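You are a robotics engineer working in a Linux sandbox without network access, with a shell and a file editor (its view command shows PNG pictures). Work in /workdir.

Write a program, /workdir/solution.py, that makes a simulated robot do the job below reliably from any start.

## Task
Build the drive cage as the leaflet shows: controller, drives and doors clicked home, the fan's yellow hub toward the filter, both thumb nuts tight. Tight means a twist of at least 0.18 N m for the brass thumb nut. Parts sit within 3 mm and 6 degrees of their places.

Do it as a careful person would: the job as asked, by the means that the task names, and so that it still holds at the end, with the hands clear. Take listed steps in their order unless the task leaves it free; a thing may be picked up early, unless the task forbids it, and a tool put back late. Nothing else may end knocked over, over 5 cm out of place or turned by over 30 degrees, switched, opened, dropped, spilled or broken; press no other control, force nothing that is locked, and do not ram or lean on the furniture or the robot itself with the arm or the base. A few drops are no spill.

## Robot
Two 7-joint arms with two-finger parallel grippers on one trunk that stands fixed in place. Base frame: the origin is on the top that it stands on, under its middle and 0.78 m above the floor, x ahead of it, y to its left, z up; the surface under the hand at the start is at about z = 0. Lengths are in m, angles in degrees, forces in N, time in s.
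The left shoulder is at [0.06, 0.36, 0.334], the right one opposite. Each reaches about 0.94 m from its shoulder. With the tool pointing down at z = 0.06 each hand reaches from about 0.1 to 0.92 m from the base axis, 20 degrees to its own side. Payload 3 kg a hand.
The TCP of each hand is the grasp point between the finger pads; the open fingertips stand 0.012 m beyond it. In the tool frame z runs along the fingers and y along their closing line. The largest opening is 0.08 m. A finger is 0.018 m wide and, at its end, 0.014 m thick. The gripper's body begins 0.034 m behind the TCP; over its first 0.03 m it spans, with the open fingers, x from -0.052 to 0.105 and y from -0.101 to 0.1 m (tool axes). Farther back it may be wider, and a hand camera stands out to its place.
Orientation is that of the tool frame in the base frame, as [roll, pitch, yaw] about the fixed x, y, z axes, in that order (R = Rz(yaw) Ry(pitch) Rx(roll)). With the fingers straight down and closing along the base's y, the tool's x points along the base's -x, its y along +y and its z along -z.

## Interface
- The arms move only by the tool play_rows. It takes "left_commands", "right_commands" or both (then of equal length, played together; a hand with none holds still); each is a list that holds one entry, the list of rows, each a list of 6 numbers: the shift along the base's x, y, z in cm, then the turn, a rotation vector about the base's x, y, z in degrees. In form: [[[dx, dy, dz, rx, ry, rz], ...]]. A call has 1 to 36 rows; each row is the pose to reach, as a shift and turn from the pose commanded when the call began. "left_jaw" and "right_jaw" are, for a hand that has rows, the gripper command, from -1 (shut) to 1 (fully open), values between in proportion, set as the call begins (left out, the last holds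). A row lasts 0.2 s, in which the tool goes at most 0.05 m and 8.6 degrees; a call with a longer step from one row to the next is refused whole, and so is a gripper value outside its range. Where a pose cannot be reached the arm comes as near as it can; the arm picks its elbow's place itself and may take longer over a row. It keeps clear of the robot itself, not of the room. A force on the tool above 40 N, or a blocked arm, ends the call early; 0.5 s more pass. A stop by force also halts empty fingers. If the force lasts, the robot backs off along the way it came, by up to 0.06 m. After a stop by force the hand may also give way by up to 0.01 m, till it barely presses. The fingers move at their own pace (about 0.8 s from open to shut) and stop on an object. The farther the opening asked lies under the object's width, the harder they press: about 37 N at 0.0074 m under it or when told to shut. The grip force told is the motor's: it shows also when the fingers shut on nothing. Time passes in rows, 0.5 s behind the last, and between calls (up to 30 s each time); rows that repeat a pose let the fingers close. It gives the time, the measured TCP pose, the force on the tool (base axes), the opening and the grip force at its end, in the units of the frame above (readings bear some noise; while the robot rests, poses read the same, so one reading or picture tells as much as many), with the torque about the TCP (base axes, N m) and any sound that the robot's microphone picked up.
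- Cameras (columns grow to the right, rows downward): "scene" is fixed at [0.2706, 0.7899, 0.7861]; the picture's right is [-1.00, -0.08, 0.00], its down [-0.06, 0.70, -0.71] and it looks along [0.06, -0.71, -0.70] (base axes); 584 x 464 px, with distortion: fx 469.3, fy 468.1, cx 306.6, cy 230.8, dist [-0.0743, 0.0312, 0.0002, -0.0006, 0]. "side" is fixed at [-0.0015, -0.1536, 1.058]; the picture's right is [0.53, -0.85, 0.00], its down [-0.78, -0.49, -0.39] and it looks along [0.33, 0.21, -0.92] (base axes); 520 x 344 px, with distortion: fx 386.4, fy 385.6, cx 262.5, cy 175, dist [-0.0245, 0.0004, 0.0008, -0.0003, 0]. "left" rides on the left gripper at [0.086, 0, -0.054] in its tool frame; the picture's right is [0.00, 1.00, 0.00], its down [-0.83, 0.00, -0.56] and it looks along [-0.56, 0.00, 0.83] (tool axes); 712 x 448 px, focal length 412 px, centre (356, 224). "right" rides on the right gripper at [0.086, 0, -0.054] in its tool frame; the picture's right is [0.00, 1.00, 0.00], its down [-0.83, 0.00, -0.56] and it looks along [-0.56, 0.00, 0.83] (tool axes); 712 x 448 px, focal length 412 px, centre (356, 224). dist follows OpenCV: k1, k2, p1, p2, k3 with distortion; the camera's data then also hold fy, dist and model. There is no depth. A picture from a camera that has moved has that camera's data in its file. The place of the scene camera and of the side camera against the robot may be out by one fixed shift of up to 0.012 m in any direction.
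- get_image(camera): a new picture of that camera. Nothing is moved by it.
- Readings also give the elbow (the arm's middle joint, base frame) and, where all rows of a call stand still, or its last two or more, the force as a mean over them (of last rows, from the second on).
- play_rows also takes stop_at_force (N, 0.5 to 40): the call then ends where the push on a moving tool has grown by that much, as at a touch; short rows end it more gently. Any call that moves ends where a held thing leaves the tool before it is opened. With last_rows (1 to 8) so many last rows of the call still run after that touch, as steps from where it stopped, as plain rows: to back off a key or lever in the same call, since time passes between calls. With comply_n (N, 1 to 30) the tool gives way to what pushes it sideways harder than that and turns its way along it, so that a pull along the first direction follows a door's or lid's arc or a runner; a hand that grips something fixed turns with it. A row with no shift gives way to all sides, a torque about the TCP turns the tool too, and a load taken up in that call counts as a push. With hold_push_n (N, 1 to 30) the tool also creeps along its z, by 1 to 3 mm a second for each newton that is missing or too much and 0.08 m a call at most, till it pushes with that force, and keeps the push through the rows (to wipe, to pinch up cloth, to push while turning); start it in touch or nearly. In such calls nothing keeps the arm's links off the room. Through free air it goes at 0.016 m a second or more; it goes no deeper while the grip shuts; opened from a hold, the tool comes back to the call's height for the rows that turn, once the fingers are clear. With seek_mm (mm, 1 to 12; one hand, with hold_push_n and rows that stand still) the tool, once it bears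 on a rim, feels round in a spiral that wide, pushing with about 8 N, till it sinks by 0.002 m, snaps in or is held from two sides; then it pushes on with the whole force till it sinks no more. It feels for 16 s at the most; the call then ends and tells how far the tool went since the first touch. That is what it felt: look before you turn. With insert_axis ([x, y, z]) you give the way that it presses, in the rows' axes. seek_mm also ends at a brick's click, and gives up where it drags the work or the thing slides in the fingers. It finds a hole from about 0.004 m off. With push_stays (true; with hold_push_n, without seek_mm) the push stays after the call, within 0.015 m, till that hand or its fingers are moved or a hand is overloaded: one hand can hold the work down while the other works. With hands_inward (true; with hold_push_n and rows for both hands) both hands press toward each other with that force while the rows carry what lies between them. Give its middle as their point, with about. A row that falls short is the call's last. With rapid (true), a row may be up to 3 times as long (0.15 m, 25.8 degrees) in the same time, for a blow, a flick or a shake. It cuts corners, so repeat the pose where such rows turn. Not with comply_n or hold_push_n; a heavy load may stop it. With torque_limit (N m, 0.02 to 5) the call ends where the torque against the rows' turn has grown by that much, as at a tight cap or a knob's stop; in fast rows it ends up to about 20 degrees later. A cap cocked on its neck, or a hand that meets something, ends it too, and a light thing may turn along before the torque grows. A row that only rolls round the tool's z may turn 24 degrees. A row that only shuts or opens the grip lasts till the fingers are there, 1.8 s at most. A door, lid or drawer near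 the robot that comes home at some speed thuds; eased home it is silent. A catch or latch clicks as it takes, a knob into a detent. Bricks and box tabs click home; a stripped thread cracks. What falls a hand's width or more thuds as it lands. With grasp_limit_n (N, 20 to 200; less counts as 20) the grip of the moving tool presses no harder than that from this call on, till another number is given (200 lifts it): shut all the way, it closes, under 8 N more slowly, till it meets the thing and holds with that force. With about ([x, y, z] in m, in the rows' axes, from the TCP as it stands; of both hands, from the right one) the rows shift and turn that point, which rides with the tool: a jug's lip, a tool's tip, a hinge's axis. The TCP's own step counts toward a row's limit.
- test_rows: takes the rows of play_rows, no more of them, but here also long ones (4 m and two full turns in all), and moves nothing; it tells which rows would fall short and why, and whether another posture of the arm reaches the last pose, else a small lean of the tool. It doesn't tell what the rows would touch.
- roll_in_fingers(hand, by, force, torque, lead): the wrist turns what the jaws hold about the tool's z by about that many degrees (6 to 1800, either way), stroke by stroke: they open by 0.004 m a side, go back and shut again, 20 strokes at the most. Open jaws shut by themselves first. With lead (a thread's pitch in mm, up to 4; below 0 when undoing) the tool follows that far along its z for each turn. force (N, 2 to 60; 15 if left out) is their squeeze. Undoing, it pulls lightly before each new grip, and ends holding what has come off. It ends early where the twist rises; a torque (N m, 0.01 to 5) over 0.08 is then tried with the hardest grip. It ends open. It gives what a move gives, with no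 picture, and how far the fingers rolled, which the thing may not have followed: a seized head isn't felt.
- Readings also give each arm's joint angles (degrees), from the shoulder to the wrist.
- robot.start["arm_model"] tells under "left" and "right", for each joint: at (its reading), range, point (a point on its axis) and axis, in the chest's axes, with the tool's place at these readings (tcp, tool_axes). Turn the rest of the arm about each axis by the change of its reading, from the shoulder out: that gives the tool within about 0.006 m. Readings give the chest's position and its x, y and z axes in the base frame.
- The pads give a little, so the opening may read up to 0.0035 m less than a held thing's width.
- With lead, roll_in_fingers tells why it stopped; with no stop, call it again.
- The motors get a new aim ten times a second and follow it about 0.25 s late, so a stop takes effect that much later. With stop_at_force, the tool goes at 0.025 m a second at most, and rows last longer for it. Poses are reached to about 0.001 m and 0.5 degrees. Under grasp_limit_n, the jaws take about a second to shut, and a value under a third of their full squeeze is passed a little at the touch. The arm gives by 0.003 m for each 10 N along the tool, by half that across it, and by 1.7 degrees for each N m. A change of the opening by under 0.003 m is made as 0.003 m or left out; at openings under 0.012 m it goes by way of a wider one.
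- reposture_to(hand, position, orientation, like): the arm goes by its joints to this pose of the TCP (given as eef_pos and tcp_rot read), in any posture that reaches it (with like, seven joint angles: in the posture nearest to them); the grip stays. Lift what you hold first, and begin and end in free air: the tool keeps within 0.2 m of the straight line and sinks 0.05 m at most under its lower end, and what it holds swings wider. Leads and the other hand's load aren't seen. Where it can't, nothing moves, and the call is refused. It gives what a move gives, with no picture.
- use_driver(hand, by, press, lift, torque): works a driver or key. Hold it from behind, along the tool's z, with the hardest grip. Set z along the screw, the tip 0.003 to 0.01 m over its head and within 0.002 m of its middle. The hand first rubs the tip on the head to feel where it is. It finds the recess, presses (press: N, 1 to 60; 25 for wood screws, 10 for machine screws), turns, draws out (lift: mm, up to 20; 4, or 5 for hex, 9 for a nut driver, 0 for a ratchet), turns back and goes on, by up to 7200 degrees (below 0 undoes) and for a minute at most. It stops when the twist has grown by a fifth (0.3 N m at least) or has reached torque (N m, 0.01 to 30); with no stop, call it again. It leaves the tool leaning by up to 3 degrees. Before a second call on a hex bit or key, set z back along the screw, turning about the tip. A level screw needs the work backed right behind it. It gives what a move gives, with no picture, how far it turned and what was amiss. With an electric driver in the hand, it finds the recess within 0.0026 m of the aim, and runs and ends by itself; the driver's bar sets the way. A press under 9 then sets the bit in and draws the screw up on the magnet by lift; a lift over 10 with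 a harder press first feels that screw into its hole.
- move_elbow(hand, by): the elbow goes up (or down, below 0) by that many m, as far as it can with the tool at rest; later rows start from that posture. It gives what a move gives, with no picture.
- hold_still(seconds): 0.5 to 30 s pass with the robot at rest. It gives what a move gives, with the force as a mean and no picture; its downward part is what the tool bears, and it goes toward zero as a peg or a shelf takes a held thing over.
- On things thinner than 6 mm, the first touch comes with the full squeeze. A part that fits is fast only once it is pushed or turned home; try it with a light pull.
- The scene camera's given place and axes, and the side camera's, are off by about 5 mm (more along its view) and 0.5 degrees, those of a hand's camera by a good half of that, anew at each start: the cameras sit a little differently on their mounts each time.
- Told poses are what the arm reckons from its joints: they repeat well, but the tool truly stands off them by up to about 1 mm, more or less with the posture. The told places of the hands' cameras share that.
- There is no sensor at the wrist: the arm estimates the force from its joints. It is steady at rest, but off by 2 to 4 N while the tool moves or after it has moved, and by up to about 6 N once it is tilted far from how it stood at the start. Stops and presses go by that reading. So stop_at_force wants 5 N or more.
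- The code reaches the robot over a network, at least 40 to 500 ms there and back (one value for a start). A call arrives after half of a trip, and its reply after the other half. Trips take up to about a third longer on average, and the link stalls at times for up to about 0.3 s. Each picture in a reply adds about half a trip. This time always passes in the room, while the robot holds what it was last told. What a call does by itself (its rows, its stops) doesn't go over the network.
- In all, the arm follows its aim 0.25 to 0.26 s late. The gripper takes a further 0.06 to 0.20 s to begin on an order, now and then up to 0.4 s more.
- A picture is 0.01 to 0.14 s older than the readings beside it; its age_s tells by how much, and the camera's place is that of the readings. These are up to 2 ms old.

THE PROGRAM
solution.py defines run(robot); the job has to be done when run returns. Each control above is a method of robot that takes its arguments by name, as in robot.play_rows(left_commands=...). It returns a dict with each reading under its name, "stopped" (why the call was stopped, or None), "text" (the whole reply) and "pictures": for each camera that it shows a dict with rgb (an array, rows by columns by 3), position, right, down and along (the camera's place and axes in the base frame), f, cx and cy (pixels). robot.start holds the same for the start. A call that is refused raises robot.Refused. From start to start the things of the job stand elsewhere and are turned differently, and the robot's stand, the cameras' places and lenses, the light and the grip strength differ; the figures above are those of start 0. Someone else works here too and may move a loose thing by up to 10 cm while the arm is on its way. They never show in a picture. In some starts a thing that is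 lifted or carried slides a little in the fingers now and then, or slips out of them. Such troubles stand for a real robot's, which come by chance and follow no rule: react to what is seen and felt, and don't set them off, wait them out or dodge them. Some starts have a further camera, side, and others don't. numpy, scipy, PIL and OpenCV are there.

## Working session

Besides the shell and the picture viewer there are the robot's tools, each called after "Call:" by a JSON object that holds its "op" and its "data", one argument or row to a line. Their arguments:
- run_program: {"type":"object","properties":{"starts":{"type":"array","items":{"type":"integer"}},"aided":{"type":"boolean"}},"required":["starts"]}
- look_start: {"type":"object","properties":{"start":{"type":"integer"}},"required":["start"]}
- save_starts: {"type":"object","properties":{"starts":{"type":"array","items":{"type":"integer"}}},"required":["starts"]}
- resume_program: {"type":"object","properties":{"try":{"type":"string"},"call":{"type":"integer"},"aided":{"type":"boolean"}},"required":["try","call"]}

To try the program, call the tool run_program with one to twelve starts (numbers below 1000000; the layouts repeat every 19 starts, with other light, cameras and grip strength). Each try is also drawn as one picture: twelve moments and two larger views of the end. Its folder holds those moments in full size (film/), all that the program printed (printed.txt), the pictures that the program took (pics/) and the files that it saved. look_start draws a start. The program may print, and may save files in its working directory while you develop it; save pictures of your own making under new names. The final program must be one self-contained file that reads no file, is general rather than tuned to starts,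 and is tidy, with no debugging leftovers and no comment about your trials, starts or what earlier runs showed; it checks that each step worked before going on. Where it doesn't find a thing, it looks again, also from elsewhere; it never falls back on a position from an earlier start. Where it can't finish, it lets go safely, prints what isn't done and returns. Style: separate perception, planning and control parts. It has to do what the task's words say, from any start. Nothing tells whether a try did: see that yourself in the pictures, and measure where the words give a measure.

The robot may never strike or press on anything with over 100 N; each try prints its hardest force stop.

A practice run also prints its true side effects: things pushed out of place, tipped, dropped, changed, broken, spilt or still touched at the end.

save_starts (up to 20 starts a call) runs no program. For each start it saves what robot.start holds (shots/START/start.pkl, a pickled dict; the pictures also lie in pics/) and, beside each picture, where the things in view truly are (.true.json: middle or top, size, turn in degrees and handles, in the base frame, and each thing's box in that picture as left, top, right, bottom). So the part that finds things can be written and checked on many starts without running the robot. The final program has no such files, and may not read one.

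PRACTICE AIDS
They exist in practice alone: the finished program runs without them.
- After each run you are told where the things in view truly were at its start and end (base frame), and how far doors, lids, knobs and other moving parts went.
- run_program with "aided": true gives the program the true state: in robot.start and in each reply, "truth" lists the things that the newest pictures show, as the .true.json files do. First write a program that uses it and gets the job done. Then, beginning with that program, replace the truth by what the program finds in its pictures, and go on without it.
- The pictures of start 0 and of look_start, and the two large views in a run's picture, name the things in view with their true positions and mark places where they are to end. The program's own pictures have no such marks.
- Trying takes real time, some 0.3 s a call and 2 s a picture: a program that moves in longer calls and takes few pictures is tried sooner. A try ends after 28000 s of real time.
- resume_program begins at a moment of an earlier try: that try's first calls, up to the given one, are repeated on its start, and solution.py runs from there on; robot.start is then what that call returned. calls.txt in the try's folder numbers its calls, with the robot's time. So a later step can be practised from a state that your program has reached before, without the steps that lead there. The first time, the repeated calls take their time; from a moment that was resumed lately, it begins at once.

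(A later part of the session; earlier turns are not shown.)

```bash
cd /workdir && cat src/e_scene.py src/e_view.py && sed -n 150,220p src/d_search.py
```

```text
# --- What is known of the table.

def hull_boxes(kind):
    """The room that a thing takes up."""
    if kind == "cage":
        walls = [wall for s in (-1, 1) for wall in ((pm(106), (30.8 * s, 40.2 * s), (0, RIM)),
                                                    ((93 * s, 106 * s), pm(40), (0, RIM)))]
        return Boxes.spanning((pm(106), pm(40.2), (0, 100)), (pm(124), pm(52), (0, 13)), *walls, *[
            span for x, y in STUDS for span in (((x - 6.5, x + 6.5), (y - 9, y + 9), (RIM, POST_TOP)),
                                                ((x - 3, x + 3), (y - 3, y + 3), (RIM, STUD_TOP)))])
    if kind == "leaflet":
        return (Boxes.spanning((pm(212), (-30, 4), (0, 303))).at(shift(y=-0.093) @ turn("x", -28.4) @ turn("z", 180))
                + Boxes.spanning((pm(212), (-40, 100), (0, 90)), (pm(212), (20, 100), (90, 200))))
    return Boxes.around(SHAPES[kind])


HULLS = {kind: hull_boxes(kind) for kind in SHAPES}
MAST = (Boxes.spanning((pm(52), pm(52), (-20, 52)), (pm(53), pm(38), (30, 90)), (pm(25), pm(25), (95, 900)), rounding=15)
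        + Boxes.spanning(((-85, 77), pm(28), (78, 116)), rounding=8))


LEAST_MERIT = 0.16


class Thing:
    """Something on the table. `place` is set once it sits in the cage."""

    def __init__(self, kind, pose, merit=1.0):
        self.kind, self.shape, self.pose, self.merit, self.place = kind, SHAPES[kind], pose, merit, None
        self.facing_known = self.tight = self.set_down = self.hard_to_see = False
        self.tries, self.doubts = [], 0  # the grasps that failed on it, and the troubles since it was picked

    def boxes(self):
        return HULLS[self.kind].at(self.pose)


def refine(kind, pose, sights, radii=(6, 3, 2)):
    """Fits the pose of something that rests on the table."""
    if kind in ("cage", "leaflet") or kind.endswith("rest"):
        return fit_pose(SHAPES[kind], pose, sights, (15, 15, 0.3, 0.1, 0.1, 5), radii=(3 * radii[0], 2 * radii[0]) + radii
                        if kind != "cage" else radii)
    lean = 2.5 if kind in ("door", "nut") else 1
    return fit_pose(SHAPES[kind], pose, sights, (6, 6, 3, lean, lean, 6), radii=radii)


def stances_near(kind, pose):
    """The poses close to a given one in which a part is exactly in a stance, on the table or on a rest."""
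    for stance in STANCES[kind]:
        level = pose @ inverse(stance.pose)
        base = min(stance.bases, key=lambda height: abs(pose[2, 3] - stance.pose[2, 3] - height))
        if tilt_of(level) < (30 if kind == "door" else 15) and abs(pose[2, 3] - stance.pose[2, 3] - base) < 9 * MM:
            mark = carry(level, stance.mark) - carry(turn("z", heading(level)), stance.mark)
            yield stance.placed(*mark[:2], base, heading(level))


def settle(kind, pose, sights, radii):
    """The best fit of a loose part near a pose. One that has it exactly in a stance is preferred."""
    def exact(near):
        return max((fit_pose(SHAPES[kind], start, sights, (5, 5, 0.1, 0.2, 0.2, 5), radii)
                    for start in stances_near(kind, near)), key=lambda fit: fit.support, default=None)

    best, allowance = exact(pose), 0.1 if kind in ("door", "nut") else 0.2
    if best and best.support > 0.8:
        return best
    free = refine(kind, pose, sights, radii)
    best = max(filter(None, (best, exact(free.pose))), key=lambda fit: fit.support, default=None)
    return best if best and best.support > free.support - allowance else free


def table_extent(scans, middle, limits):
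    """The x and y ranges of the table around a point of it: as far as the scans show its grey."""
    axes = [np.arange(low, high, 0.005) for low, high in limits]
    x, y = np.meshgrid(*axes, indexing="ij")
    grey, gold, known = np.zeros(x.shape), np.zeros(x.shape), np.zeros(x.shape, bool)
    for scan in scans:
        at, seen = scan.read(np.stack([x, y, np.zeros(x.shape)], -1))
        grey = np.maximum(grey, seen * scan.tint(at, TINTS.index("table")))
        gold, known = np.maximum(gold, seen * scan.tint(at, TINTS.index("gold"))), known | seen
    extent = []
    for axis, band in ((0, np.abs(y - middle[1]) < 0.4), (1, np.abs(x - middle[0]) < 0.25)):
        count = (known & band).sum(1 - axis)
        fence = (axis == 1) & ((gold * band).sum(1 - axis) > 0.18 * count)
        off = (count > 20) & (((grey * band).sum(1 - axis) < 0.35 * count) | fence)
        edges, (low, high) = axes[axis][off], limits[axis]
        extent.append((edges[edges < middle[axis] - 0.2].max(initial=low) + 0.025,
                       edges[edges > middle[axis] + 0.2].min(initial=high) - 0.025))
    return extent


def sights_of(point, scans):
    """The sights of the few nearest scans that show a point."""
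    showing = [scan.sight for scan in scans if scan.sight.picture.shows(
        scan.sight.picture.project(carry(scan.to_camera, point)), -20)]
    return sorted(showing, key=lambda sight: np.linalg.norm(sight.camera[:3, 3] - point))[:6] or [scans[0].sight]


def find(kind, scans, region, occupied, count=1):
    """The best matches for a kind of thing in a region, each as (merit, pose). None lies in `occupied` room."""
    base, shape, candidates = 0.0 if kind in ("cage", "leaflet") else 0.008, SHAPES[kind], []
    more = {"fan": 20, "filter": 8}.get(kind, 3)  # these have no telling colour
    for index, stance in enumerate(STANCES[kind]):
        usual = index == 0 or kind == "door"
        candidates += [(score * (1.0 if usual else 0.85), pose)
                       for score, pose in stance.search(scans, region, base, occupied, count + (more if usual else 1))
                       if HULLS[kind].at(pose).clearance(occupied) > -5 * MM]
    fitted, found = [], []
    for score, pose in sorted(candidates, key=lambda c: -c[0])[:4 + more + 5 * count]:
        sights = sights_of(carry(pose, shape.centre), scans)
        fit = refine(kind, pose, sights)
        if 0.3 < fit.support < 0.7 and shape.radius < 0.1:
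            fit = max([fit] + [refine(kind, swivelled(pose, yaw), sights) for yaw in (-8, 8)], key=lambda f: f.support)
        fitted.append((score * fit.support * fit.count / (fit.count + 0.12 * len(shape.points)), fit.pose))
    for merit, pose in sorted(fitted, key=lambda c: -c[0]):
        if len(found) < count and merit > LEAST_MERIT and HULLS[kind].at(pose).clearance(occupied) > -3 * MM:
            found.append((merit, pose))
            occupied = occupied + HULLS[kind].grown(6 if kind == "drive" else 0).at(pose)
    return found


def turned_round(thing):
    """The pose in which a plate has the same outline but faces the other way."""
    return thing.pose @ shift(x=2 * thing.shape.solids[0].centre[0]) @ turn("z", 180)


def colour_evidence(shape, pose, rival, sights):
    """How many pixels speak for a pose by their hue, and how many for its rival."""
    def chroma(rgb):
        level = rgb.mean(1, keepdims=True)
        return (rgb - level) / (level + 8)

    votes = []
    for sight in sights:
        picture = sight.picture
        corners = picture.project(carry(inverse(sight.camera) @ pose, shape.corners))
        low, high = (np.clip(c, 0, picture.size).astype(int) for c in (corners.min(0), corners.max(0)))
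        pixels = np.stack(np.meshgrid(np.arange(low[0], high[0], 2), np.arange(low[1], high[1], 2)), -1).reshape(-1, 2)
        (_, body, _, ours), (_, rival_body, _, theirs) = (sight.render([(shape, p)] + sight.others, pixels)
                                                          for p in (pose, rival))
        ours, theirs, seen = chroma(ours), chroma(theirs), chroma(picture.rgb[pixels[:, 1], pixels[:, 0]])
        telling = (body == 0) & (rival_body == 0) & (np.linalg.norm(ours - theirs, axis=1) > 0.4)
        votes += list(np.sum((seen - 0.4 * (ours + theirs)) * (ours - theirs), 1)[telling] > 0)
    return sum(votes), len(votes) - sum(votes)


class Scene:
    """The things on the table, as far as they have been seen."""

    def __init__(self):
        self.things, self.lost = [], []
        self.extent = ((-0.05, 0.85), (-0.72, 0.75))
        self.surveyed = False

    def of_kind(self, kind):
        return [thing for thing in self.things if thing.kind == kind]

    @property
    def cage(self):
        return self.of_kind("cage")[0]

    def parts(self):
        return [thing for thing in self.things if thing.kind not in ("cage", "leaflet") and not thing.kind.endswith("rest")]

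    def occupant(self, place):
        return next((thing for thing in self.things if thing.place is place), None)

    def lose(self, thing):
        self.things.remove(thing)
        self.lost.append(thing)

    def solid_room(self, without=()):
        """The room that no other part can be in."""
        return sum((t.boxes() for t in self.things if t not in without and not t.kind.endswith("rest")), MAST.grown(-10))

    def boxes(self, without=()):
        """All that an arm must keep clear of. What lies beyond the table's edges is unknown, and so is the
        table itself before it has been surveyed."""
        (_, far), (right, left) = np.array(self.extent) / MM
        right = min(right - 150, -560) if self.surveyed else -560
        room = Boxes.spanning((pm(2000), pm(2000), (-200, -0.6 if self.surveyed else 170)),
                              (pm(2000), (right - 500, right), pm(2000)), (pm(2000), (left + 150, 2000), (0, 200)),
                              ((far + 60, 2000), pm(2000), (0, 500)), ((-2000, -300), pm(2000), pm(2000)))
        if not self.of_kind("leaflet"):
            room = room + Boxes.spanning(((520, 1000), pm(2000), (0, 270)))
        return sum((thing.boxes() for thing in self.things if thing not in without), room + MAST)


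class Vision:
    """Keeps the scene up to date from pictures."""

    def __init__(self, scene):
        self.scene = scene
        self.mounts, self.told, self.greys, self.fingers = {}, {}, {}, {}

    def sight(self, picture, without=()):
        bodies = [(thing.shape, thing.pose) for thing in self.scene.things if thing not in without]
        return Sight(picture, picture.tool @ self.mounts[picture.hand], bodies + picture.hands)

    def scans(self, pictures, without=()):
        scans = [Scan(self.sight(picture, without), self.scene.extent) for picture in pictures]
        for thing in self.scene.things:
            if thing not in without:
                self.explain(scans, thing)
        return scans

    @staticmethod
    def explain(scans, thing):
        if not thing.kind.endswith("rest"):
            for scan in scans:
                scan.explain(thing.shape, thing.pose)

    def learn_camera(self, hand, told, pictures):
        """Takes a camera's colour cast from raw pictures of the table, and its place on the hand from the fingers,
        which alone stay sharp in the mean of the pictures."""
        self.greys[hand] = np.median([table_colour(picture.rgb) for picture in pictures], axis=0)
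        for picture in pictures:
            picture.balance(self.greys[hand])
        self.told[hand], self.fingers[hand] = told, copy.copy(pictures[0])
        self.fingers[hand].rgb = np.mean([picture.rgb for picture in pictures], axis=0)
        self.mounts[hand] = fit_mount(told, told, self.fingers[hand], radii=(26, 18, 10, 6, 3, 2))[0]

    def calibrate(self, pictures):
        """Refines the cameras' places and the cage's from pictures of the cage from different sides."""
        cage, poses = self.scene.cage, []
        for hand in self.mounts:
            sights = [self.sight(picture, [cage]) for picture in pictures if picture.hand == hand]
            self.mounts[hand], pose = fit_mount(self.mounts[hand], self.told[hand], self.fingers[hand], sights, cage.pose,
                                                (6, 4, 3, 2, 2))
            log("mount", hand, inverse(self.told[hand]) @ self.mounts[hand], "cage", pose)  #D
            poses.append(pose)
        cage.pose = blend(*poses, [0.5])[0]

    def discover(self, scans, kind, count, region=None):
        """Adds up to `count` things of a kind to the scene; returns them."""
        found = []
        while len(found) < count:
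            matches = find(kind, scans, region or self.scene.extent, self.scene.solid_room(), count - len(found))
            for merit, pose in matches:
                if merit > 0.7 * matches[0][0]:
                    found.append(Thing(kind, pose, merit))
                    if kind in ("controller", "fan"):
                        self.faces_right_way(found[-1], [scan.sight.picture for scan in scans])
                    self.scene.things.append(found[-1])
                    self.explain(scans, found[-1])
                    for scan in scans:
                        scan.sight.others.append((found[-1].shape, found[-1].pose))
            if not matches:
                break
        return found

    def polish(self, thing, pictures):
        """Fits a thing again once its neighbours are known; its merit becomes how well the pictures bear it out."""
        fit = settle(thing.kind, thing.pose, [self.sight(picture, [thing]) for picture in pictures], (4, 2, 2))
        thing.pose, thing.merit = fit.pose, fit.support * min(1.0, fit.count / (0.4 * len(thing.shape.points)))

    def find_rests(self, pictures):
        """Adds the rests that the parts stand on."""
        for kind, (name, (x, y)) in RESTS.items():
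            if self.of_use(kind) and not self.scene.of_kind(name):
                pose, sights = self.scene.of_kind(kind)[0].pose, [self.sight(picture) for picture in pictures]
                fit = max((refine(name, shift(*pose[:2, 3]) @ turn("z", heading(pose) + flip) @ shift(x * MM, y * MM), sights)
                           for flip in (0, 180)), key=lambda f: f.support)
                if fit.support > 0.4:
                    self.scene.things.append(Thing(name, fit.pose, fit.support))

    def of_use(self, kind):
        return any(thing.place is None for thing in self.scene.of_kind(kind))

    def track(self, thing, pictures):
        """Fits a loose thing anew in close pictures. Returns whether it is still there."""
        sights = [self.sight(picture, [thing]) for picture in pictures]
        fit = settle(thing.kind, thing.pose, sights, (8, 4, 3, 2))
        for dx, dy, yaw in ((0, 0, 0), (4, 0, 0), (-4, 0, 0), (0, 4, 0), (0, -4, 0), (0, 0, 8), (0, 0, -8)):
            if fit.support < 0.7:
                other = settle(thing.kind, shift(dx * MM, dy * MM) @ swivelled(thing.pose, yaw), sights, (14, 8, 4, 3, 2))
                fit = other if other.support > fit.support + 0.08 else fit
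        log("track", thing.kind, fit.support, fit.count, inverse(thing.pose) @ fit.pose)  #D
        distance, angle = gap_between(thing.pose, fit.pose)
        gone = len(fit.outlines[-1].ids) > 20 and Fit(fit.pose, fit.outlines[-1:]).support < 0.2
        if gone or fit.support < (0.42 if distance < 4 * MM and angle < 5 else 0.55) or fit.count < 25:
            return False
        thing.pose = fit.pose
        return True

    def faces_right_way(self, thing, pictures):
        """Settles which way a plate faces. Returns False where the pictures don't tell."""
        rival = turned_round(thing)
        pro, contra = colour_evidence(thing.shape, thing.pose, rival, [self.sight(p, [thing]) for p in pictures])
        log("facing", thing.kind, pro, contra)  #D
        if max(pro, contra) < 25 + 2.5 * min(pro, contra):
            return False
        if contra > pro:
            thing.pose = rival
        return True

    def anchored(self, picture, without=()):
        """A sight whose camera pose is corrected by where the cage shows in it."""
        cage = self.scene.cage
        fit = fit_pose(CAGE, cage.pose, [self.sight(picture, [cage])], (0.6, 0.6, 0.6, 0.12, 0.12, 0.12), (4, 2))
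        sight = self.sight(picture, without)
        if fit.count > 40:
            sight.camera = cage.pose @ inverse(fit.pose) @ sight.camera
        log(" anchor", picture.hand, fit.support, fit.count, inverse(cage.pose) @ fit.pose)  #D
        return sight

    def rise_in_place(self, thing, pictures):
        """How far over its seat the pictures show a part in its place; None if they don't show it there."""
        sights, best = [self.anchored(picture, [thing]) for picture in pictures], None
        for rise in np.arange(0, thing.place.entry + 0.004, 0.006):
            fit = fit_pose(thing.shape, shift(z=rise) @ thing.pose, sights, (1, 1, 4, 1, 1.5, 1), (8, 4, 2))
            if fit.count > 40 and fit.support > (best.support + 0.03 if best else 0.62):
                best = fit
                if fit.support > 0.8:
                    break
        log(" check", best and (best.support, best.count), best and inverse(thing.pose) @ best.pose)  #D
        return best and best.pose[2, 3] - thing.pose[2, 3]

    @staticmethod
    def held_pose(thing, tool, sights, anew):
        """The fit of a held part. With `anew` it may have slid between the pads, or turned far about them."""
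        axes = tool[:3, :3]
        fit = fit_pose(thing.shape, thing.pose, sights, (1, 0.5, 1, 0.5, 1.2, 0.5), (4, 2, 2), axes)
        pivot = tool @ shift(*np.clip(pinched(thing.kind, inverse(tool) @ thing.pose), -0.008, 0.008))
        guesses = [(0, 0, 0, 10), (0, 0, -4, 6), (0, 0, 4, 6), *itertools.product((0, -8, 8), (0, 8, 16), (0, -12, 12), [20]),
                   *[(0, dz, side * angle, 16) for angle in range(24, 91, 13) for side in (-1, 1) for dz in (0, 4)]]
        for rank, (dx, dz, angle, radius) in enumerate(guesses if anew else []):
            if fit.support > (0.9 if rank < 3 else 0.7):
                break
            guess = pivot @ shift(dx * MM, 0, dz * MM) @ turn("y", angle) @ inverse(pivot) @ thing.pose
            other = fit_pose(thing.shape, guess, sights, (5, 0.7, 5, 0.8, 8, 0.8), (radius, radius // 2, 3, 2), axes)
            if other.support > fit.support + 0.04 and other.count > 0.5 * fit.count:
                fit = other
        return fit
            values[:, -self.SAMPLES:] = ((1 - values) * (0.4 + 0.6 * table))[:, -self.SAMPLES:]
            seen &= (scan.reach[at] > 8) | (self.tints[keys] != TINTS.index("dark"))  # that may be what lies behind
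            weights = (seen * self.weights[keys]).reshape(len(near), len(self.groups), self.SAMPLES)
            agreed[near] += (values.reshape(weights.shape) * weights).mean(2)
            weighed[near] += weights.mean(2)
            framed[near] += ((seen | (scan.reach[at] > 0) & (scan.reach[at] < 8)) * self.weights[keys]).reshape(weights.shape).mean(2)
        counts, open_share = np.minimum(1, weighed / 0.25), weighed.sum(1) / np.maximum(framed.sum(1), 1e-3)
        needed = [self.groups.index(self.mark_tint), -1]
        counts[:, needed], weighed[:, needed] = 1.5, np.maximum(weighed[:, needed], 0.5)
        fits = np.log(0.05 + 0.95 * agreed / np.maximum(weighed, 1e-3))
        plainly_seen = np.sqrt(np.minimum(1, 2 * open_share)) if TINTS[self.mark_tint] == "dark" else 1
        return np.exp((counts * fits).sum(1) / counts.sum(1)) * plainly_seen

    def seeds(self, scans, region, base, occupied):
        """Free points in the region (x and y ranges) where the scans show the part's mark at its height."""
        spacing = 0.004 if self.shape.radius < 0.2 else 0.02
        x, y = np.meshgrid(*[np.arange(low, high, spacing) for low, high in region])
        points = np.stack([x, y, np.full(x.shape, self.mark[2] + base)], -1)
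        share, views = np.zeros(x.shape), np.zeros(x.shape)
        for scan in scans:
            at, seen = scan.read(points)
            seen &= (scan.reach[at] > 8) | (TINTS[self.mark_tint] != "dark")
            share, views = share + seen * scan.tint(at, self.mark_tint), views + seen
        share = cv2.GaussianBlur(share / np.maximum(views, 1), (0, 0), 0.7)
        merit = share - 0.9 * cv2.GaussianBlur(share, (0, 0), 6)
        ridges = merit >= np.minimum(ndimage.maximum_filter(merit, (1, 3)), ndimage.maximum_filter(merit, (3, 1)))
        points = points[ridges & (share > 0.2)][np.argsort(-merit[ridges & (share > 0.2)])[:3000]]
        return points[Boxes.dots(points).clearances(occupied, far=0.002) > -2 * MM][:500]

    def search(self, scans, region, base, occupied, count):
        """The best places in the region, each as (score, pose)."""
        marks = self.seeds(scans, region, base, occupied)
        yaws = np.arange(0, self.yaws, 12.0 if self.shape.radius < 0.1 else 5.0)
        back = np.exp(1j * np.radians(yaws)) * (self.mark[0] + 1j * self.mark[1])
        places = np.stack(np.broadcast_arrays(marks[:, :1] - back.real, marks[:, 1:2] - back.imag, base, yaws), -1)
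        places = places.reshape(-1, 4)
        scores = np.concatenate([self.scores(places[i:i + 1500], scans) for i in range(0, len(places), 1500)] or [[]])
        likely = np.argsort(-scores)[:2000]
        if len(likely):
            gaps = HULLS[self.kind].at([self.placed(*place) for place in places[likely]]).clearances(occupied, far=0.0)
            places, scores = places[likely], scores[likely] * (gaps.reshape(len(likely), -1).min(1) > -6 * MM)
        found, random = [], np.random.default_rng(0)
        while len(found) < count and scores.max(initial=0) > 0.2:
            best = places[scores.argmax()]
            scores[(np.linalg.norm(places[:, :2] - best[:2], axis=1) < 0.012 + self.shape.radius / 10)
                   & (np.abs((places[:, 3] - best[3] + self.yaws / 2) % self.yaws - self.yaws / 2) < 40)] = 0
            size, stride = 1.0, max(3 * MM, self.shape.radius / 15)
            while size > 0.15:
                trials = best + size * random.normal(size=(50, 4)) * [stride, stride, 2 * MM * (self.top < 0.04), 4]
                trials[0], trials[:, 2] = best, np.clip(trials[:, 2], 0, 0.02)
                merits = self.scores(trials, scans)
                best, size = trials[merits.argmax()], size * (1.0 if merits.max() > merits[0] + 0.01 else 0.6)
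            found.append((merits.max(), self.placed(*best)))
        return found


def lying(kind, mark_mm, mark_tint, tilts, yaws=360):
    return [Stance(kind, turn("y", tilt), mark_mm, mark_tint, yaws) for tilt in tilts]


STANCES = {
    "cage": lying("cage", (-76, -33, 127), "red", (0,)),
    "leaflet": lying("leaflet", (180, -80, 25), "paper", (0,)),
    "controller": lying("controller", (-3.2, 27, 50), "red", (0, 90, -90)),
    "drive": lying("drive", (0, -22, 49), "green", (0, 90, -90)),
    "fan": lying("fan", (0, 0, 33), "dark", (0, 90, -90)),
    "filter": lying("filter", (0, -16, 61), "white", (0, 90, -90)),
    "door": lying("door", (0, -18, 8), "blue", (90, -90, 35, -35, 115, -115, 0)),
    "bar": lying("bar", (0, 0, 4), "orange", (0,), yaws=180),
    "nut": lying("nut", (8, 0, 5), "gold", (0,), yaws=12),
}
```

```bash
cd /workdir && cat src/j_motion.py; sed -n 262,302p src/i_planner.py
```

```text
# ======================================================================================
# Control
# ======================================================================================

EMPTY_GAP = 0.0004  # shut fingers with nothing between them read less than this
NUT_TWIST, NUT_LEAD = 0.3, 1.0  # N m and mm


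class Trouble(Exception):
    """A step didn't go as planned."""


class NoWay(Trouble):
    """An arm finds no route."""


def nearest_rotation(matrix):
    left, _, right = np.linalg.svd(np.asarray(matrix, float))
    return left @ right


def camera_axes(data):
    return nearest_rotation(np.c_[data["right"], data["down"], data["along"]])


class Arm:
    """The state of one arm. `aim` is the commanded pose and `tool` the measured one."""

    def __init__(self, hand, start):
        self.hand, self.load, self.grasp, self.opening = hand, None, None, 0.08
        chest = frame(start["chest position"], nearest_rotation(np.transpose(start["chest axes"])))
        self.linkage = Linkage(start["arm_model"][hand], chest)
        self.body = ArmBody(self.linkage)
        self.side = np.sign(self.linkage.shoulder[1])
        self.read(start)
        self.aim = self.tool
        self.mount = inverse(self.tool) @ frame(start["pictures"][hand]["position"], camera_axes(start["pictures"][hand]))

    def read(self, reply):
        def value(name):
            return np.array(reply[f"{self.hand}_{name}"], float)

        self.q, self.gap, self.force = value("joint angles"), float(value("finger_gap")), value("force")
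        self.tool = frame(value("eef_pos"), Rotation.from_euler("xyz", value("tcp_rot"), degrees=True).as_matrix())
        if self.load:
            self.load.pose = self.tool @ inverse(self.grasp.hold)

    def take(self, thing, grasp):
        """Notes that the fingers hold a thing where it now is."""
        thing.doubts *= thing is self.load
        self.load, self.grasp = thing, copy.copy(grasp)
        self.grasp.hold = inverse(thing.pose) @ self.tool

    def gear(self):
        """The hand and what it holds, in the tool frame."""
        held = HULLS[self.load.kind].at(inverse(self.grasp.hold)) if self.load else NO_BOXES
        return hand_boxes(self.gap) + held

    def boxes(self):
        return self.body.boxes(self.q) + self.gear().at(self.tool)

    def holds_well(self):
        return self.grasp.fits(self.gap)


class Motion:
    """Moves the arms and takes their pictures."""

    def __init__(self, robot, arms, planner):
        self.robot, self.arms, self.planner = robot, arms, planner
        self.clicks = 0

    def call(self, control, **arguments):
        log_before()  #D
        reply = getattr(self.robot, control)(**arguments)
        for arm in self.arms:
            arm.read(reply)
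        self.clicks += any(sound in str(reply.get("heard")) for sound in ("snap", "click"))
        log_reply(control, reply)  #D
        return reply

    def snap(self, arm):
        reply = self.robot.get_image(camera=arm.hand)
        data = reply["pictures"][arm.hand]
        other = self.planner.partner(arm)
        tool = frame(arm.tool[:3, 3], camera_axes(data) @ arm.mount[:3, :3].T)
        fingers = fingers_shape(arm.gap)
        around = MAST + arm.body.base + other.body.base + arm.body.boxes(arm.q, slice(3)) + other.boxes()
        picture = Picture(data, arm.hand, tool, arm.gap,
                          [(fingers, tool), (fingers_shape(other.gap), other.tool), (PALM_SHAPE, other.tool)],
                          [carry(tool, solid.corners) for solid in fingers.solids] + list(around.corners()))
        log_picture(reply, picture)  #D
        return picture

    def move(self, arm, *goals, step=0.04, guard=None, opening=None):
        """Moves in straight lines through the goals. With `guard` it stops where the force has grown by so many
        newtons, and returns whether it got there."""
        poses = trace(arm.aim, *goals, step=step, turn_step=min(8.0, 400 * step))
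        while poses:
            start, batch, poses = arm.aim, poses[:35], poses[35:]
            rows = [np.r_[(p[:3, 3] - start[:3, 3]) * 100, np.degrees(rotation_vector(p[:3, :3] @ start[:3, :3].T))].tolist()
                    for p in batch + batch[-1:]]
            arguments = {f"{arm.hand}_commands": [rows]}
            if guard:
                arguments["stop_at_force"] = guard
            if opening is not None:
                arguments[f"{arm.hand}_jaw"], arm.opening = float(np.clip(opening / 0.04 - 1, -1, 1)), opening
            reply = self.call("play_rows", **arguments)
            stopped, arm.aim = reply["stopped"], batch[-1]
            if stopped:
                self.stopped_on(arm, trace(start, *batch, step=0.2 * MM), stopped)
                if guard and "the force on the tool" in stopped:
                    return False
                raise Trouble(f"the {arm.hand} arm was stopped: {stopped}")
            distance, angle = gap_between(arm.aim, arm.tool)
            if "out of reach" in reply["text"] and (distance > 0.002 or angle > 1.5):
                arm.aim = arm.tool
                raise Trouble(f"the {arm.hand} arm fell short")
        return True

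    @staticmethod
    def stopped_on(arm, line, why):
        """After a stop the commanded pose is the measured one, or the nearest to it on the line."""
        nearest = min(line, key=lambda pose: np.linalg.norm(pose[:3, 3] - arm.tool[:3, 3]))
        arm.aim = nearest if "row's line" in why else arm.tool

    def set_fingers(self, arm, opening):
        if abs(opening - arm.gap) > MM:
            self.move(arm, arm.aim, opening=opening)

    def screw(self, arm, degrees):
        """Turns a nut between the fingers clockwise, following its thread. Returns whether it came tight."""
        reply = self.call("roll_in_fingers", hand=arm.hand, by=float(degrees), force=15, torque=NUT_TWIST, lead=NUT_LEAD)
        arm.aim = frame(arm.tool[:3, 3], (arm.aim @ turn("z", heading(inverse(arm.aim) @ arm.tool)))[:3, :3])
        arm.opening = arm.gap
        log(" roll", reply["text"][:reply["text"].index("t: ")], reply["stopped"], arm.tool)  #D
        return "rose to the torque" in reply["text"]

    def swing(self, arm, posture, pose):
        """Goes by the joints to a pose. Returns False if the robot refuses."""
        try:
            reply = self.call("reposture_to", hand=arm.hand, position=pose[:3, 3].tolist(), like=posture.tolist(),
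                              orientation=Rotation.from_matrix(pose[:3, :3]).as_euler("xyz", degrees=True).tolist())
        except self.robot.Refused:
            log("refused", arm.hand, arm.q, posture, traceback.format_exc().splitlines()[-1][-260:])  #D
            return False
        log(" swing", arm.hand, np.abs(arm.q - posture).max())  #D
        distance, angle = gap_between(pose, arm.tool)
        arm.aim = pose
        if reply["stopped"] or distance > 0.004 or angle > 2.5:
            arm.aim = arm.tool
            raise Trouble(f"the {arm.hand} arm didn't get there: {reply['stopped']}")
        return True

    def swing_partly(self, arm, posture):
        """Goes as much of the way to a posture as the robot agrees to. Returns False if that is none."""
        return any(self.swing(arm, q, arm.linkage.state(q)[0][0])
                   for q in (arm.q + share * (posture - arm.q) for share in (0.5, 0.25)) if np.abs(q - arm.q).max() > 6)

    def reach(self, way, may_disturb=True):
        """Brings an arm to the start of a way. The other arm stands aside where it is too near."""
        arm, planner = way.arm, self.planner
        partner, room, banned, refused = planner.partner(arm), planner.room([arm.load]), [], False
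        needed = planner.whole_sweep(arm, way.postures, way.gear)
        for _ in range(14):
            around = room if may_disturb else room + partner.boxes().grown(8)
            near = planner.shortcut(way, around)
            route = [] if near is not None else planner.route(arm, way.postures[0], arm.gear(), around, banned)
            if route is None:
                break
            postures = near if near is not None else np.vstack(
                [planner.swing(arm, a, b) for a, b in zip([arm.q] + route, route)])
            if may_disturb and not self.stand_aside(partner, needed + planner.whole_sweep(arm, postures, arm.gear())):
                may_disturb = False
                if not (self.stand_aside(partner, needed) or self.park(arm) and self.stand_aside(partner, needed)):
                    break
            elif near is not None:
                self.move(arm, way.poses[0])
                return
            elif self.swing(arm, route[0], way.poses[0] if len(route) == 1 else arm.linkage.state(route[0])[0][0]):
                if len(route) == 1:
                    return
                banned = []
            elif may_disturb and not refused:
                refused = True
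                self.park(partner, (needed + planner.whole_sweep(arm, postures, arm.gear())).grown(80))
            elif not self.swing_partly(arm, route[0]):
                banned.append(route[0])
        raise NoWay(f"there is no free way for the {arm.hand} arm")

    def reach_any(self, ways, may_disturb=True):
        """Goes to the first of a few ways that there is a route to; returns it, or None."""
        for way in itertools.islice(ways, 4):
            try:
                self.reach(way, may_disturb)
                return way
            except NoWay:
                pass
        return None

    def park(self, arm, avoid=NO_BOXES):
        """Takes an arm to a waiting posture outside some room. Returns False if it can't."""
        ways = self.planner.parkings(arm, avoid + self.planner.partner(arm).boxes().grown(12))
        return self.reach_any(ways, may_disturb=False) is not None

    def stand_aside(self, arm, needed):
        """Gets an arm out of the room that the other one needs, by a wide margin if that is possible."""
        return (needed.clears(arm.boxes(), 0.025) or self.park(arm, needed.grown(35))
                or needed.clears(arm.boxes(), 0.7 * ARMS_MARGIN) or self.park(arm, needed.grown(ARMS_MARGIN / MM)))

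    def rise(self, arm):
        """Takes a hand up into free air by the first of some straight ways that is clear."""
        room = self.planner.room([arm.load])
        for back in (0.0, 0.04, 0.1):
            away = arm.aim @ shift(z=-back)
            poses = [away, raised(away, arm.gear())]
            hands = hand_boxes(arm.gap).at(trace(arm.aim, *poses))
            if hands.clearance(room) > min(0.0, hand_boxes(arm.gap).at(arm.aim).clearance(room)) - MM:
                break
        else:
            poses = [raised(arm.aim, arm.gear())]
        self.move(arm, blend(arm.aim, poses[0], [1])[0], *poses[1:], step=0.02)

    def pressing(self, thing, rise, last):
        """The way of shut fingertips onto a part that stands over its seat: above it, touching it, and home."""
        hand, ways = hand_boxes(0.0), []
        for arm, yaw in grid(self.arms, (90, -90, 0, 180)):
            home = thing.pose @ shift(*np.array(PRESS_POINTS[thing.kind]) * MM) @ shift(z=FINGERTIP) @ turn("z", yaw) @ DOWN
            touch = shift(z=max(rise, 0.0)) @ home
            checks = [(hand.at(shift(z=-2 * MM) @ home), self.room([thing]))]
            ways.append(Way(arm, [raised(touch, hand), touch, home], hand_boxes(arm.gap), checks))
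        return self.handiest(ways, last)

    def screwing(self, nut, rise, last):
        """The way of open fingers down around a nut on its stud, with room for the wrist to roll."""
        hand, ways = hand_boxes(NUT_OPENING), []
        for arm, yaw in grid(self.arms, range(0, 360, 45)):
            tool = shift(*nut.pose[:3, 3]) @ shift(z=max(rise, 0.0) + NUT_HOLD) @ turn("z", yaw) @ DOWN
            ways.append(Way(arm, [raised(tool, hand), tool], hand + ROLLING))
        return self.handiest(ways, last)

    def lowerings(self, arm, thing):
        """Yields ways straight down onto free spots of the table, for a part whose hold isn't known."""
        room, size = self.room([thing]), thing.shape.radius / MM
        gear = hand_boxes(arm.gap) + Boxes.spanning((pm(size), pm(size), (0, 2 * size)))
        for spot, yaw in grid(self.free_spots(arm, thing)[:8], (0, 45, -45, 90, -90)):
            tool = shift(*spot, FINGERTIP + 2 * MM) @ turn("z", yaw) @ DOWN
            checks = [(hand_boxes(0.08).at(trace(shift(z=0.2) @ tool, tool)), room)]
            way = self.solve(Way(arm, [raised(tool, gear, 0.05), tool], arm.gear(), checks), room)
            if way:
                yield way

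    def grasp_options(self, thing, arms, grasps=None):
        """Triples of a cost, an arm and a grasp that leaves the hand clear of everything, the likeliest first."""
        grasps = [g for g in (grasps_of(thing.kind) if grasps is None else grasps) if lean_of(thing.pose @ g.hold) < 48]
        best = {}
        for grasp, gap in zip(grasps, hand_room(grasps, thing.pose, self.room([thing]))):
            cost = grasp.cost + (lean_of(thing.pose @ grasp.hold) / 50) ** 2 + max(0.0, 0.002 - gap) * 100
            if gap > 1.3 * HAND_MARGIN and cost < best.get(grasp.family, (np.inf,))[0]:
                best[grasp.family] = cost, grasp
        options = [(cost + max(0.0, -thing.pose[1, 3] * arm.side) * 3 + self.distrust(thing, arm, grasp), arm, grasp)
                   for cost, grasp in best.values() for arm in arms]
        return sorted(options, key=lambda option: option[0])
```

```bash
cd /workdir && sed -n 1,149p src/d_search.py; cat src/b_shapes.py | sed -n 1,105p
```

```text
# --- Searching the table. Each colour of the shapes belongs to a tint that can be told apart in a picture.

TINTS = ("black", "dark", "green", "red", "gold", "white", "blue", "orange", "cream", "paper", "table")
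TINT_OF = {"black": "black", "slate": "dark", "green": "green", "red": "red", "yellow": "gold",
           "brass": "gold", "white": "white", "blue": "blue", "orange": "orange", "tan": "cream", "paper": "paper"}


def ramp(values, low, high):
    return np.clip((values - low) / (high - low), 0, 1)


def tint_maps(rgb):
    """For each pixel and tint, how well they agree: 0 to 255."""
    hue, saturation, value = cv2.split(cv2.cvtColor(np.maximum(rgb, 1), cv2.COLOR_RGB2HSV))

    def band(centre, half, least_saturation, least_value):
        return (ramp(np.abs((hue - centre + 180) % 360 - 180), half + 6, half) * ramp(value, least_value - 12, least_value)
                * ramp(saturation, 0.6 * least_saturation, least_saturation))

    maps = {"green": band(132, 24, 0.4, 48), "red": band(0, 9, 0.42, 45), "gold": band(48, 12, 0.42, 55),
            "blue": band(216, 9, 0.52, 60), "orange": band(21, 8, 0.55, 70),
            "white": ramp(value, 125, 160) * ramp(saturation, 0.35, 0.22),
            "cream": np.maximum(band(32, 18, 0.1, 80), ramp(value, 145, 170)) * ramp(saturation, 0.45, 0.35),
            "table": ramp(saturation, 0.16, 0.08) * ramp(value, 45, 65)}
    dull = 1 - np.max([maps[t] for t in ("green", "red", "gold", "blue")], 0)
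    maps["black"], maps["dark"] = dull * ramp(value, 72, 52), dull * ramp(value, 90, 70)
    maps["paper"] = ndimage.grey_closing(ndimage.grey_opening(maps["cream"], 3), 61)  # the drawings are filled in
    return np.stack([(255 * maps[t]).astype(np.uint8) for t in TINTS], -1)


class Scan:
    """A sight in the base frame prepared for searching: its tints, and how far it sees past known things.
    What is dark beyond the table's extent is the floor."""

    def __init__(self, sight, extent):
        self.sight, picture = sight, sight.picture
        self.to_camera = inverse(sight.camera)
        self.maps = tint_maps(picture.rgb)
        rays = picture.rays(np.stack(np.meshgrid(*map(np.arange, picture.size)), -1)[::4, ::4]) @ sight.camera[:3, :3].T
        ground = sight.camera[:2, 3] + rays[..., :2] * sight.camera[2, 3] / np.maximum(-rays[..., 2:], 1e-3)
        on_table = np.all(np.abs(ground - np.mean(extent, 1)) < np.ptp(extent, axis=1) / 2 + 0.01, -1).astype(np.uint8)
        for tint in ("black", "dark"):
            self.maps[..., TINTS.index(tint)] *= cv2.resize(on_table, picture.size, interpolation=cv2.INTER_NEAREST)
        hidden = np.zeros(picture.rgb.shape[:2], np.uint8)
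        for corners in picture.robot:
            local = carry(self.to_camera, corners)
            if local[:, 2].min() > 0.005:
                cv2.fillConvexPoly(hidden, cv2.convexHull(picture.project(local).astype(np.int32)), 1)
        self.reach = np.where(cv2.dilate(hidden, np.ones((11, 11), np.uint8)) > 0, 0, 9).astype(np.float16)

    def explain(self, shape, pose):
        """Takes a known body into account: nothing is looked for in it or behind it."""
        picture = self.sight.picture
        corners = picture.project(carry(self.to_camera @ pose, shape.corners))
        low, high = (np.clip(c, 0, picture.size).astype(int) for c in (corners.min(0) - 4, corners.max(0) + 4))
        if (high - low).min() < 4:
            return
        pixels = np.stack(np.meshgrid(np.arange(low[0], high[0], 2), np.arange(low[1], high[1], 2)), -1)
        depth = self.sight.render([(shape, pose)], pixels.reshape(-1, 2))[0].reshape(pixels.shape[:2])
        depth = cv2.erode(np.minimum(depth - 8 * MM, 9).astype(np.float32), np.ones((3, 3), np.uint8))
        patch = self.reach[low[1]:high[1], low[0]:high[0]]
        patch[:] = np.minimum(patch, depth.repeat(2, 0).repeat(2, 1)[:patch.shape[0], :patch.shape[1]])

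    def tint(self, at, index):
        """How well the pixels at some rows and columns agree with a tint: 0 to 1."""
        return self.maps[(*at, index)] / 255

    def read(self, points):
        """The rows and columns of points in the picture, and whether it shows them."""
        picture, local = self.sight.picture, carry(self.to_camera, points)
        pixels = picture.project(local)
        column, row = np.moveaxis(np.rint(np.clip(pixels, 0, picture.size - 1)).astype(int), -1, 0)
        seen = picture.shows(pixels) & (local[..., 2] > 0.03) & (np.linalg.norm(local, axis=-1) < self.reach[row, column])
        return (row, column), seen


class Stance:
    """One way in which a part can rest, with sample points of how it then looks from each direction.
    Its pose is given by x, y, the height of what it stands on, and its heading."""

    STEP, SIDE, SAMPLES = 0.22, 9, 30

    def __init__(self, kind, rotation, mark_mm, mark_tint, yaws=360):
        self.kind, self.shape, self.yaws = kind, SHAPES[kind], yaws
        heights = carry(rotation, self.shape.corners)[:, 2]
        self.pose, self.top = shift(z=-heights.min()) @ rotation, np.ptp(heights)
        self.tilt = tilt_of(rotation)
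        self.steady = self.tilt > 0 or kind in ("fan", "bar", "nut")  # the others topple easily when upright
        self.bases = (0.0, 0.008, 0.015)[:2 + (kind == "bar")]  # the table, a rest's plate, the saddles on it
        self.mark, self.mark_tint = carry(self.pose, np.array(mark_mm) * MM), TINTS.index(mark_tint)
        self.solid_tints = np.array([TINTS.index(TINT_OF[s.colour]) if s.colour in TINT_OF else -1
                                     for s in self.shape.solids] + [-1])
        self.groups = [t for t in np.unique(self.solid_tints) if t >= 0] + [-1]  # the last group lies outside
        count = (self.SIDE ** 2, len(self.groups) * self.SAMPLES)
        self.points, self.tints, self.weights = np.zeros(count + (3,)), np.zeros(count, int), np.zeros(count)
        self.ready = np.zeros(count[0], bool)

    def placed(self, x, y, z, yaw):
        return shift(x, y, z) @ turn("z", yaw) @ self.pose

    def sample(self, key):
        """Samples each tint of the part, and the surroundings, as they show from one direction."""
        flat = (np.array(divmod(key, self.SIDE)) - self.SIDE // 2) * self.STEP
        toward = unit(np.r_[flat, np.sqrt(max(0.1, 1 - flat @ flat))])
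        centre, corners = carry(self.pose, self.shape.centre), carry(self.pose, self.shape.corners)
        u = unit(np.cross([0, 1, 0], toward))
        v, pitch = np.cross(toward, u), max(0.8 * MM, self.shape.radius / 70)
        a, b = np.meshgrid(*[np.arange(w.min() - 7 * pitch, w.max() + 7 * pitch, pitch)
                             for w in ((corners - centre) @ u, (corners - centre) @ v)])
        eye = centre + toward
        rays = unit(centre + a[..., None] * u + b[..., None] * v - eye)
        depth, which, normal = self.shape.cast(carry(inverse(self.pose), eye), rays.reshape(-1, 3) @ self.pose[:3, :3])
        depth, which, upward = (w.reshape(a.shape) for w in (depth, which, normal @ self.pose[2, :3]))
        away, nearest = ndimage.distance_transform_edt(which < 0, return_indices=True)
        points, tints = eye + rays * depth[tuple(nearest)][..., None], self.solid_tints[which[tuple(nearest)]]
        exposed = np.exp((points[..., 2] - self.top) / (0.03 if self.top < 0.2 else 1.0))  # low points may be hidden
        exposed *= np.where(which < 0, 1, 0.1 + 0.9 * np.clip(upward, 0, 1))  # and sides lie in the shade
        for g, tint in enumerate(self.groups):
            inside = (which >= 0) & (tints == tint)
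            where = inside if tint >= 0 else (away > 2) & (away < 6) & (tints >= 0)
            area = np.cumsum(exposed[where]) * pitch ** 2
            if len(area):
                picks = np.searchsorted(area, (np.arange(self.SAMPLES) * 0.618 + 0.3) % 1 * area[-1])
                part = slice(g * self.SAMPLES, (g + 1) * self.SAMPLES)
                self.points[key, part], self.tints[key, part] = points[where][picks], tints[where][picks]
                self.weights[key, part] = min(1.0, area[-1] / (60 * MM ** 2))
        self.ready[key] = True

    def scores(self, places, scans):
        """How well the scans bear out the part at each place (rows of x, y, z, yaw): 0 to 1."""
        spin = np.exp(1j * np.radians(places[:, 3]))
        shape = (len(places), len(self.groups))
        agreed, weighed, framed = np.zeros(shape), np.zeros(shape), np.zeros(shape)
        for scan in scans:
            middle = places[:, :3] + [0, 0, self.top / 2]
            near = np.flatnonzero(scan.sight.picture.shows(scan.sight.picture.project(carry(scan.to_camera, middle)),
                                                           -self.shape.radius * 1200))
            toward = unit(scan.sight.camera[:3, 3] - middle[near])
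            flat = (toward[:, 0] + 1j * toward[:, 1]) / spin[near] / self.STEP
            row, column = (np.clip(np.rint(w) + self.SIDE // 2, 0, self.SIDE - 1).astype(int) for w in (flat.real, flat.imag))
            keys = row * self.SIDE + column
            for key in np.unique(keys[~self.ready[keys]]):
                self.sample(key)
            points = self.points[keys]
            turned = (points[..., 0] + 1j * points[..., 1]) * spin[near, None]
            at, seen = scan.read(np.stack([turned.real, turned.imag, points[..., 2]], -1) + places[near, None, :3])
            values, table = scan.tint(at, self.tints[keys]), scan.tint(at, TINTS.index("table"))


# --- The shapes. The cage's x runs from the controller to the filter, its y to the studs' side and
# --- its z up from the table. Each part has the cage's axes when it is in place.

COLOURS = {  # as an upward face looks where the table shows as TABLE_GREY
    "black": (42, 41, 42), "slate": (58, 58, 61), "green": (54, 138, 68), "red": (120, 38, 34),
    "yellow": (170, 145, 28), "white": (180, 175, 165), "blue": (42, 85, 154), "orange": (180, 86, 42),
    "brass": (140, 115, 48), "steel": (111, 116, 128), "silver": (150, 150, 152), "grey": (128, 128, 130),
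    "tan": (100, 92, 75), "shade": (19, 24, 21), "finger": (200, 205, 210), "paper": (200, 188, 172),
}
TABLE_GREY = 102.0
RIM, POST_TOP, STUD_TOP = 128.0, 135.8, 156.0
STUDS = ((-100.0, 22.0), (100.0, 22.0))
BAYS = (-50.0, -26.0, -2.0, 22.0)
GUIDES = [(-76.0, 2.2, "red")] + [(x, 7.6, "green") for x in BAYS] + [(52.0, 15.6, "yellow"), (80.0, 5.6, "white")]


def cage_shape():
    solids = [box(pm(104), pm(38), (10, 18), "shade", plain=True), box(pm(124), pm(52), (0, 10), "tan", plain=True)]
    for s in (-1, 1):
        solids += [box(pm(106), (38 * s, 40 * s), (10, RIM - 1.7), "steel"),
                   box((104 * s, 106 * s), pm(38), (10, RIM - 1.7), "steel"),
                   prism([(35.4 * s, 122), (35.4 * s, 126), (37.4 * s, RIM), (40.1 * s, RIM), (40.1 * s, 126.5),
                          (38 * s, 122)], 0, pm(94), "black"),
                   box(pm(94), (37.8 * s, 38 * s), (18, 122), "shade", plain=True)]
        for (x, width, colour), t in itertools.product(GUIDES, (-1, 1)):
            inner, outer = x + t * width / 2, x + t * (width / 2 + 3.2)
            solids.append(prism([(inner, 18), (inner, RIM - 2.4), (inner + 2.2 * t, RIM - 0.1), (outer, RIM - 1.1),
                                 (outer, 18)], 1, (30.8 * s, 35.6 * s), colour))
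    for x, y in STUDS:
        solids += [box((x - 6.5, x + 6.5), (y - 9, y + 9), (105, POST_TOP), "steel", bevel=0.8),
                   disc((x, y), 3, 2, (POST_TOP, STUD_TOP), "silver", sides=8, plain=True)]
    return Shape(solids, spacing=2.5)


def fingers_shape(gap):
    """Both fingers in the tool frame at an opening."""
    solids = []
    for s in (-1, 1):
        face = gap / MM / 2
        solids += [box(pm(9.2), (s * (face + 2.5), s * (face + 9.1)), (-3, 8.9), "black"),
                   box(pm(9.2), (s * face, s * (face + 2.5)), (-3, 8.9), "black", plain=True),
                   box(pm(9.2), (s * face, s * (face + 9.1)), (-7, -3), "black", plain=True),
                   box(pm(9.2), (s * (face + 9.1), s * (face + 13.7)), (-7, 8.9), "finger", plain=True),
                   prism([(s * (face + 7), -6.5), (s * (face + 14), -6.5), (s * (face + 26), -24),
                          (s * (face + 26), -36), (s * (face + 16), -36), (s * (face + 16), -22)],
                         0, pm(10.5), "finger", plain=True)]
    return Shape(solids, spacing=1.0)


def rest_shape(half_length, half_width, height, *holders):
    """A plate with holders, each given by its x and y ranges."""
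    return Shape([box(pm(half_length), pm(half_width), (0, 8), "grey")]
                 + [box(xs, ys, (8, height), "grey", plain=True) for xs, ys in holders], spacing=4)


CAGE = cage_shape()
SHAPES = {
    "cage": CAGE,
    "leaflet": Shape([prism([(-93, 0), (-90, 0), (53, 265), (50, 265)], 0, pm(210), "paper")], spacing=10),
    "drive rest": rest_shape(98, 50, 28, *[((x - 7, x + 7), pm(39)) for x in (-78, -43, -12, 18, 48, 78)]),
    "fan rest": rest_shape(105, 50, 20, ((66, 88), pm(39)), *[((x - 6.5, x + 6.5), pm(39)) for x in (-79, -43, -7, 29)]),
    "bar rest": rest_shape(120, 40, 15, *[((x - 4, x + 4), (7, 33)) for x in pm(61)]),
    "controller": Shape([box((-4, -2.4), pm(35), pm(55), "red"),
                         box((-2.4, 4), pm(19.5), (3, 52.5), "slate", plain=True)]),
    "drive": Shape([box(pm(3.5), pm(35), pm(50), "slate", bevel=1.0),
                    box(pm(3.6), (-30, -14), (-46, 50.05), "green")]),
    "fan": Shape([prism(clipped(35, 35, 1.8), 0, pm(7.5), "slate", bevel=0.3),
                  disc((0, 0), 12.9, 0, (7, 7.55), "yellow")]),
    "filter": Shape([box(pm(2.5), pm(35), (-64, 45.5), "white", bevel=0.8),
                     box(pm(2.5), (-27.8, -4), (45.5, 64.2), "white", bevel=0.8),
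                     box(pm(2.55), pm(28.8), (-5.7, 36.8), "slate"),
                     box(pm(2.55), pm(28.8), (-55, -12.8), "slate")]),
    "door": Shape([box(pm(11), pm(40), (-8.7, -0.9), "black", bevel=1.0),
                   box(pm(3.5), pm(34.7), (-14.5, -8.7), "black"),
                   box(pm(4), (-34.3, -2.3), (-0.9, 14.4), "blue", bevel=1.0)]),
    "bar": Shape([prism(clipped(110, 9, 1.2), 2, pm(4), "orange", bevel=0.3)]
                 + [disc((x, 0), 3.4, 2, pm(4.02), "shade", sides=12) for x in pm(100)]),
    "nut": Shape([disc((0, 0), 12.8, 2, (-2.5, 6.5), "brass", sides=20),
                  disc((0, 0), 6, 2, (-6.5, -2.5), "brass", sides=12, plain=True),
                  disc((0, 0), 3.3, 2, (6, 6.52), "shade", sides=12)]),
}
RESTS = {"controller": ("drive rest", (42, 0)), "fan": ("fan rest", (-77, 0)), "bar": ("bar rest", (0, -20))}


class Place:
    """Where a part belongs in the cage's frame. It meets the cage at the height `mouth`, and may be let go
    up to `drop` above its place; `symmetries` are turns that leave it the same."""

    def __init__(self, kind, position, mouth, drop, clicks=False, symmetries=(np.eye(4),)):
        self.kind, self.pose, self.clicks, self.symmetries = kind, shift(*np.array(position) * MM), clicks, symmetries
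        self.entry = mouth * MM - SHAPES[kind].corners[:, 2].min() - self.pose[2, 3]
        self.drop = drop * MM


def leaflet_places():
    """All places in the leaflet's order."""
    return ([Place("controller", (-72.8, 0, 75), RIM, 80, clicks=True)]
            + [Place("drive", (x, 0, 70), RIM, 80, clicks=True) for x in BAYS]
            + [Place("fan", (52, 0, 97), RIM, 40), Place("filter", (80, 0, 84), RIM, 80)]
            + [Place("door", (x, 0, 136.7), RIM, 0, clicks=True) for x in BAYS]
            + [Place("bar", (0, STUDS[0][1], POST_TOP + 4), STUD_TOP, 9, symmetries=(np.eye(4), turn("z", 180)))]
            + [Place("nut", (x, y, POST_TOP + 14.5), STUD_TOP, 6, symmetries=[turn("z", a) for a in range(0, 360, 30)])
               for x, y in STUDS])
```

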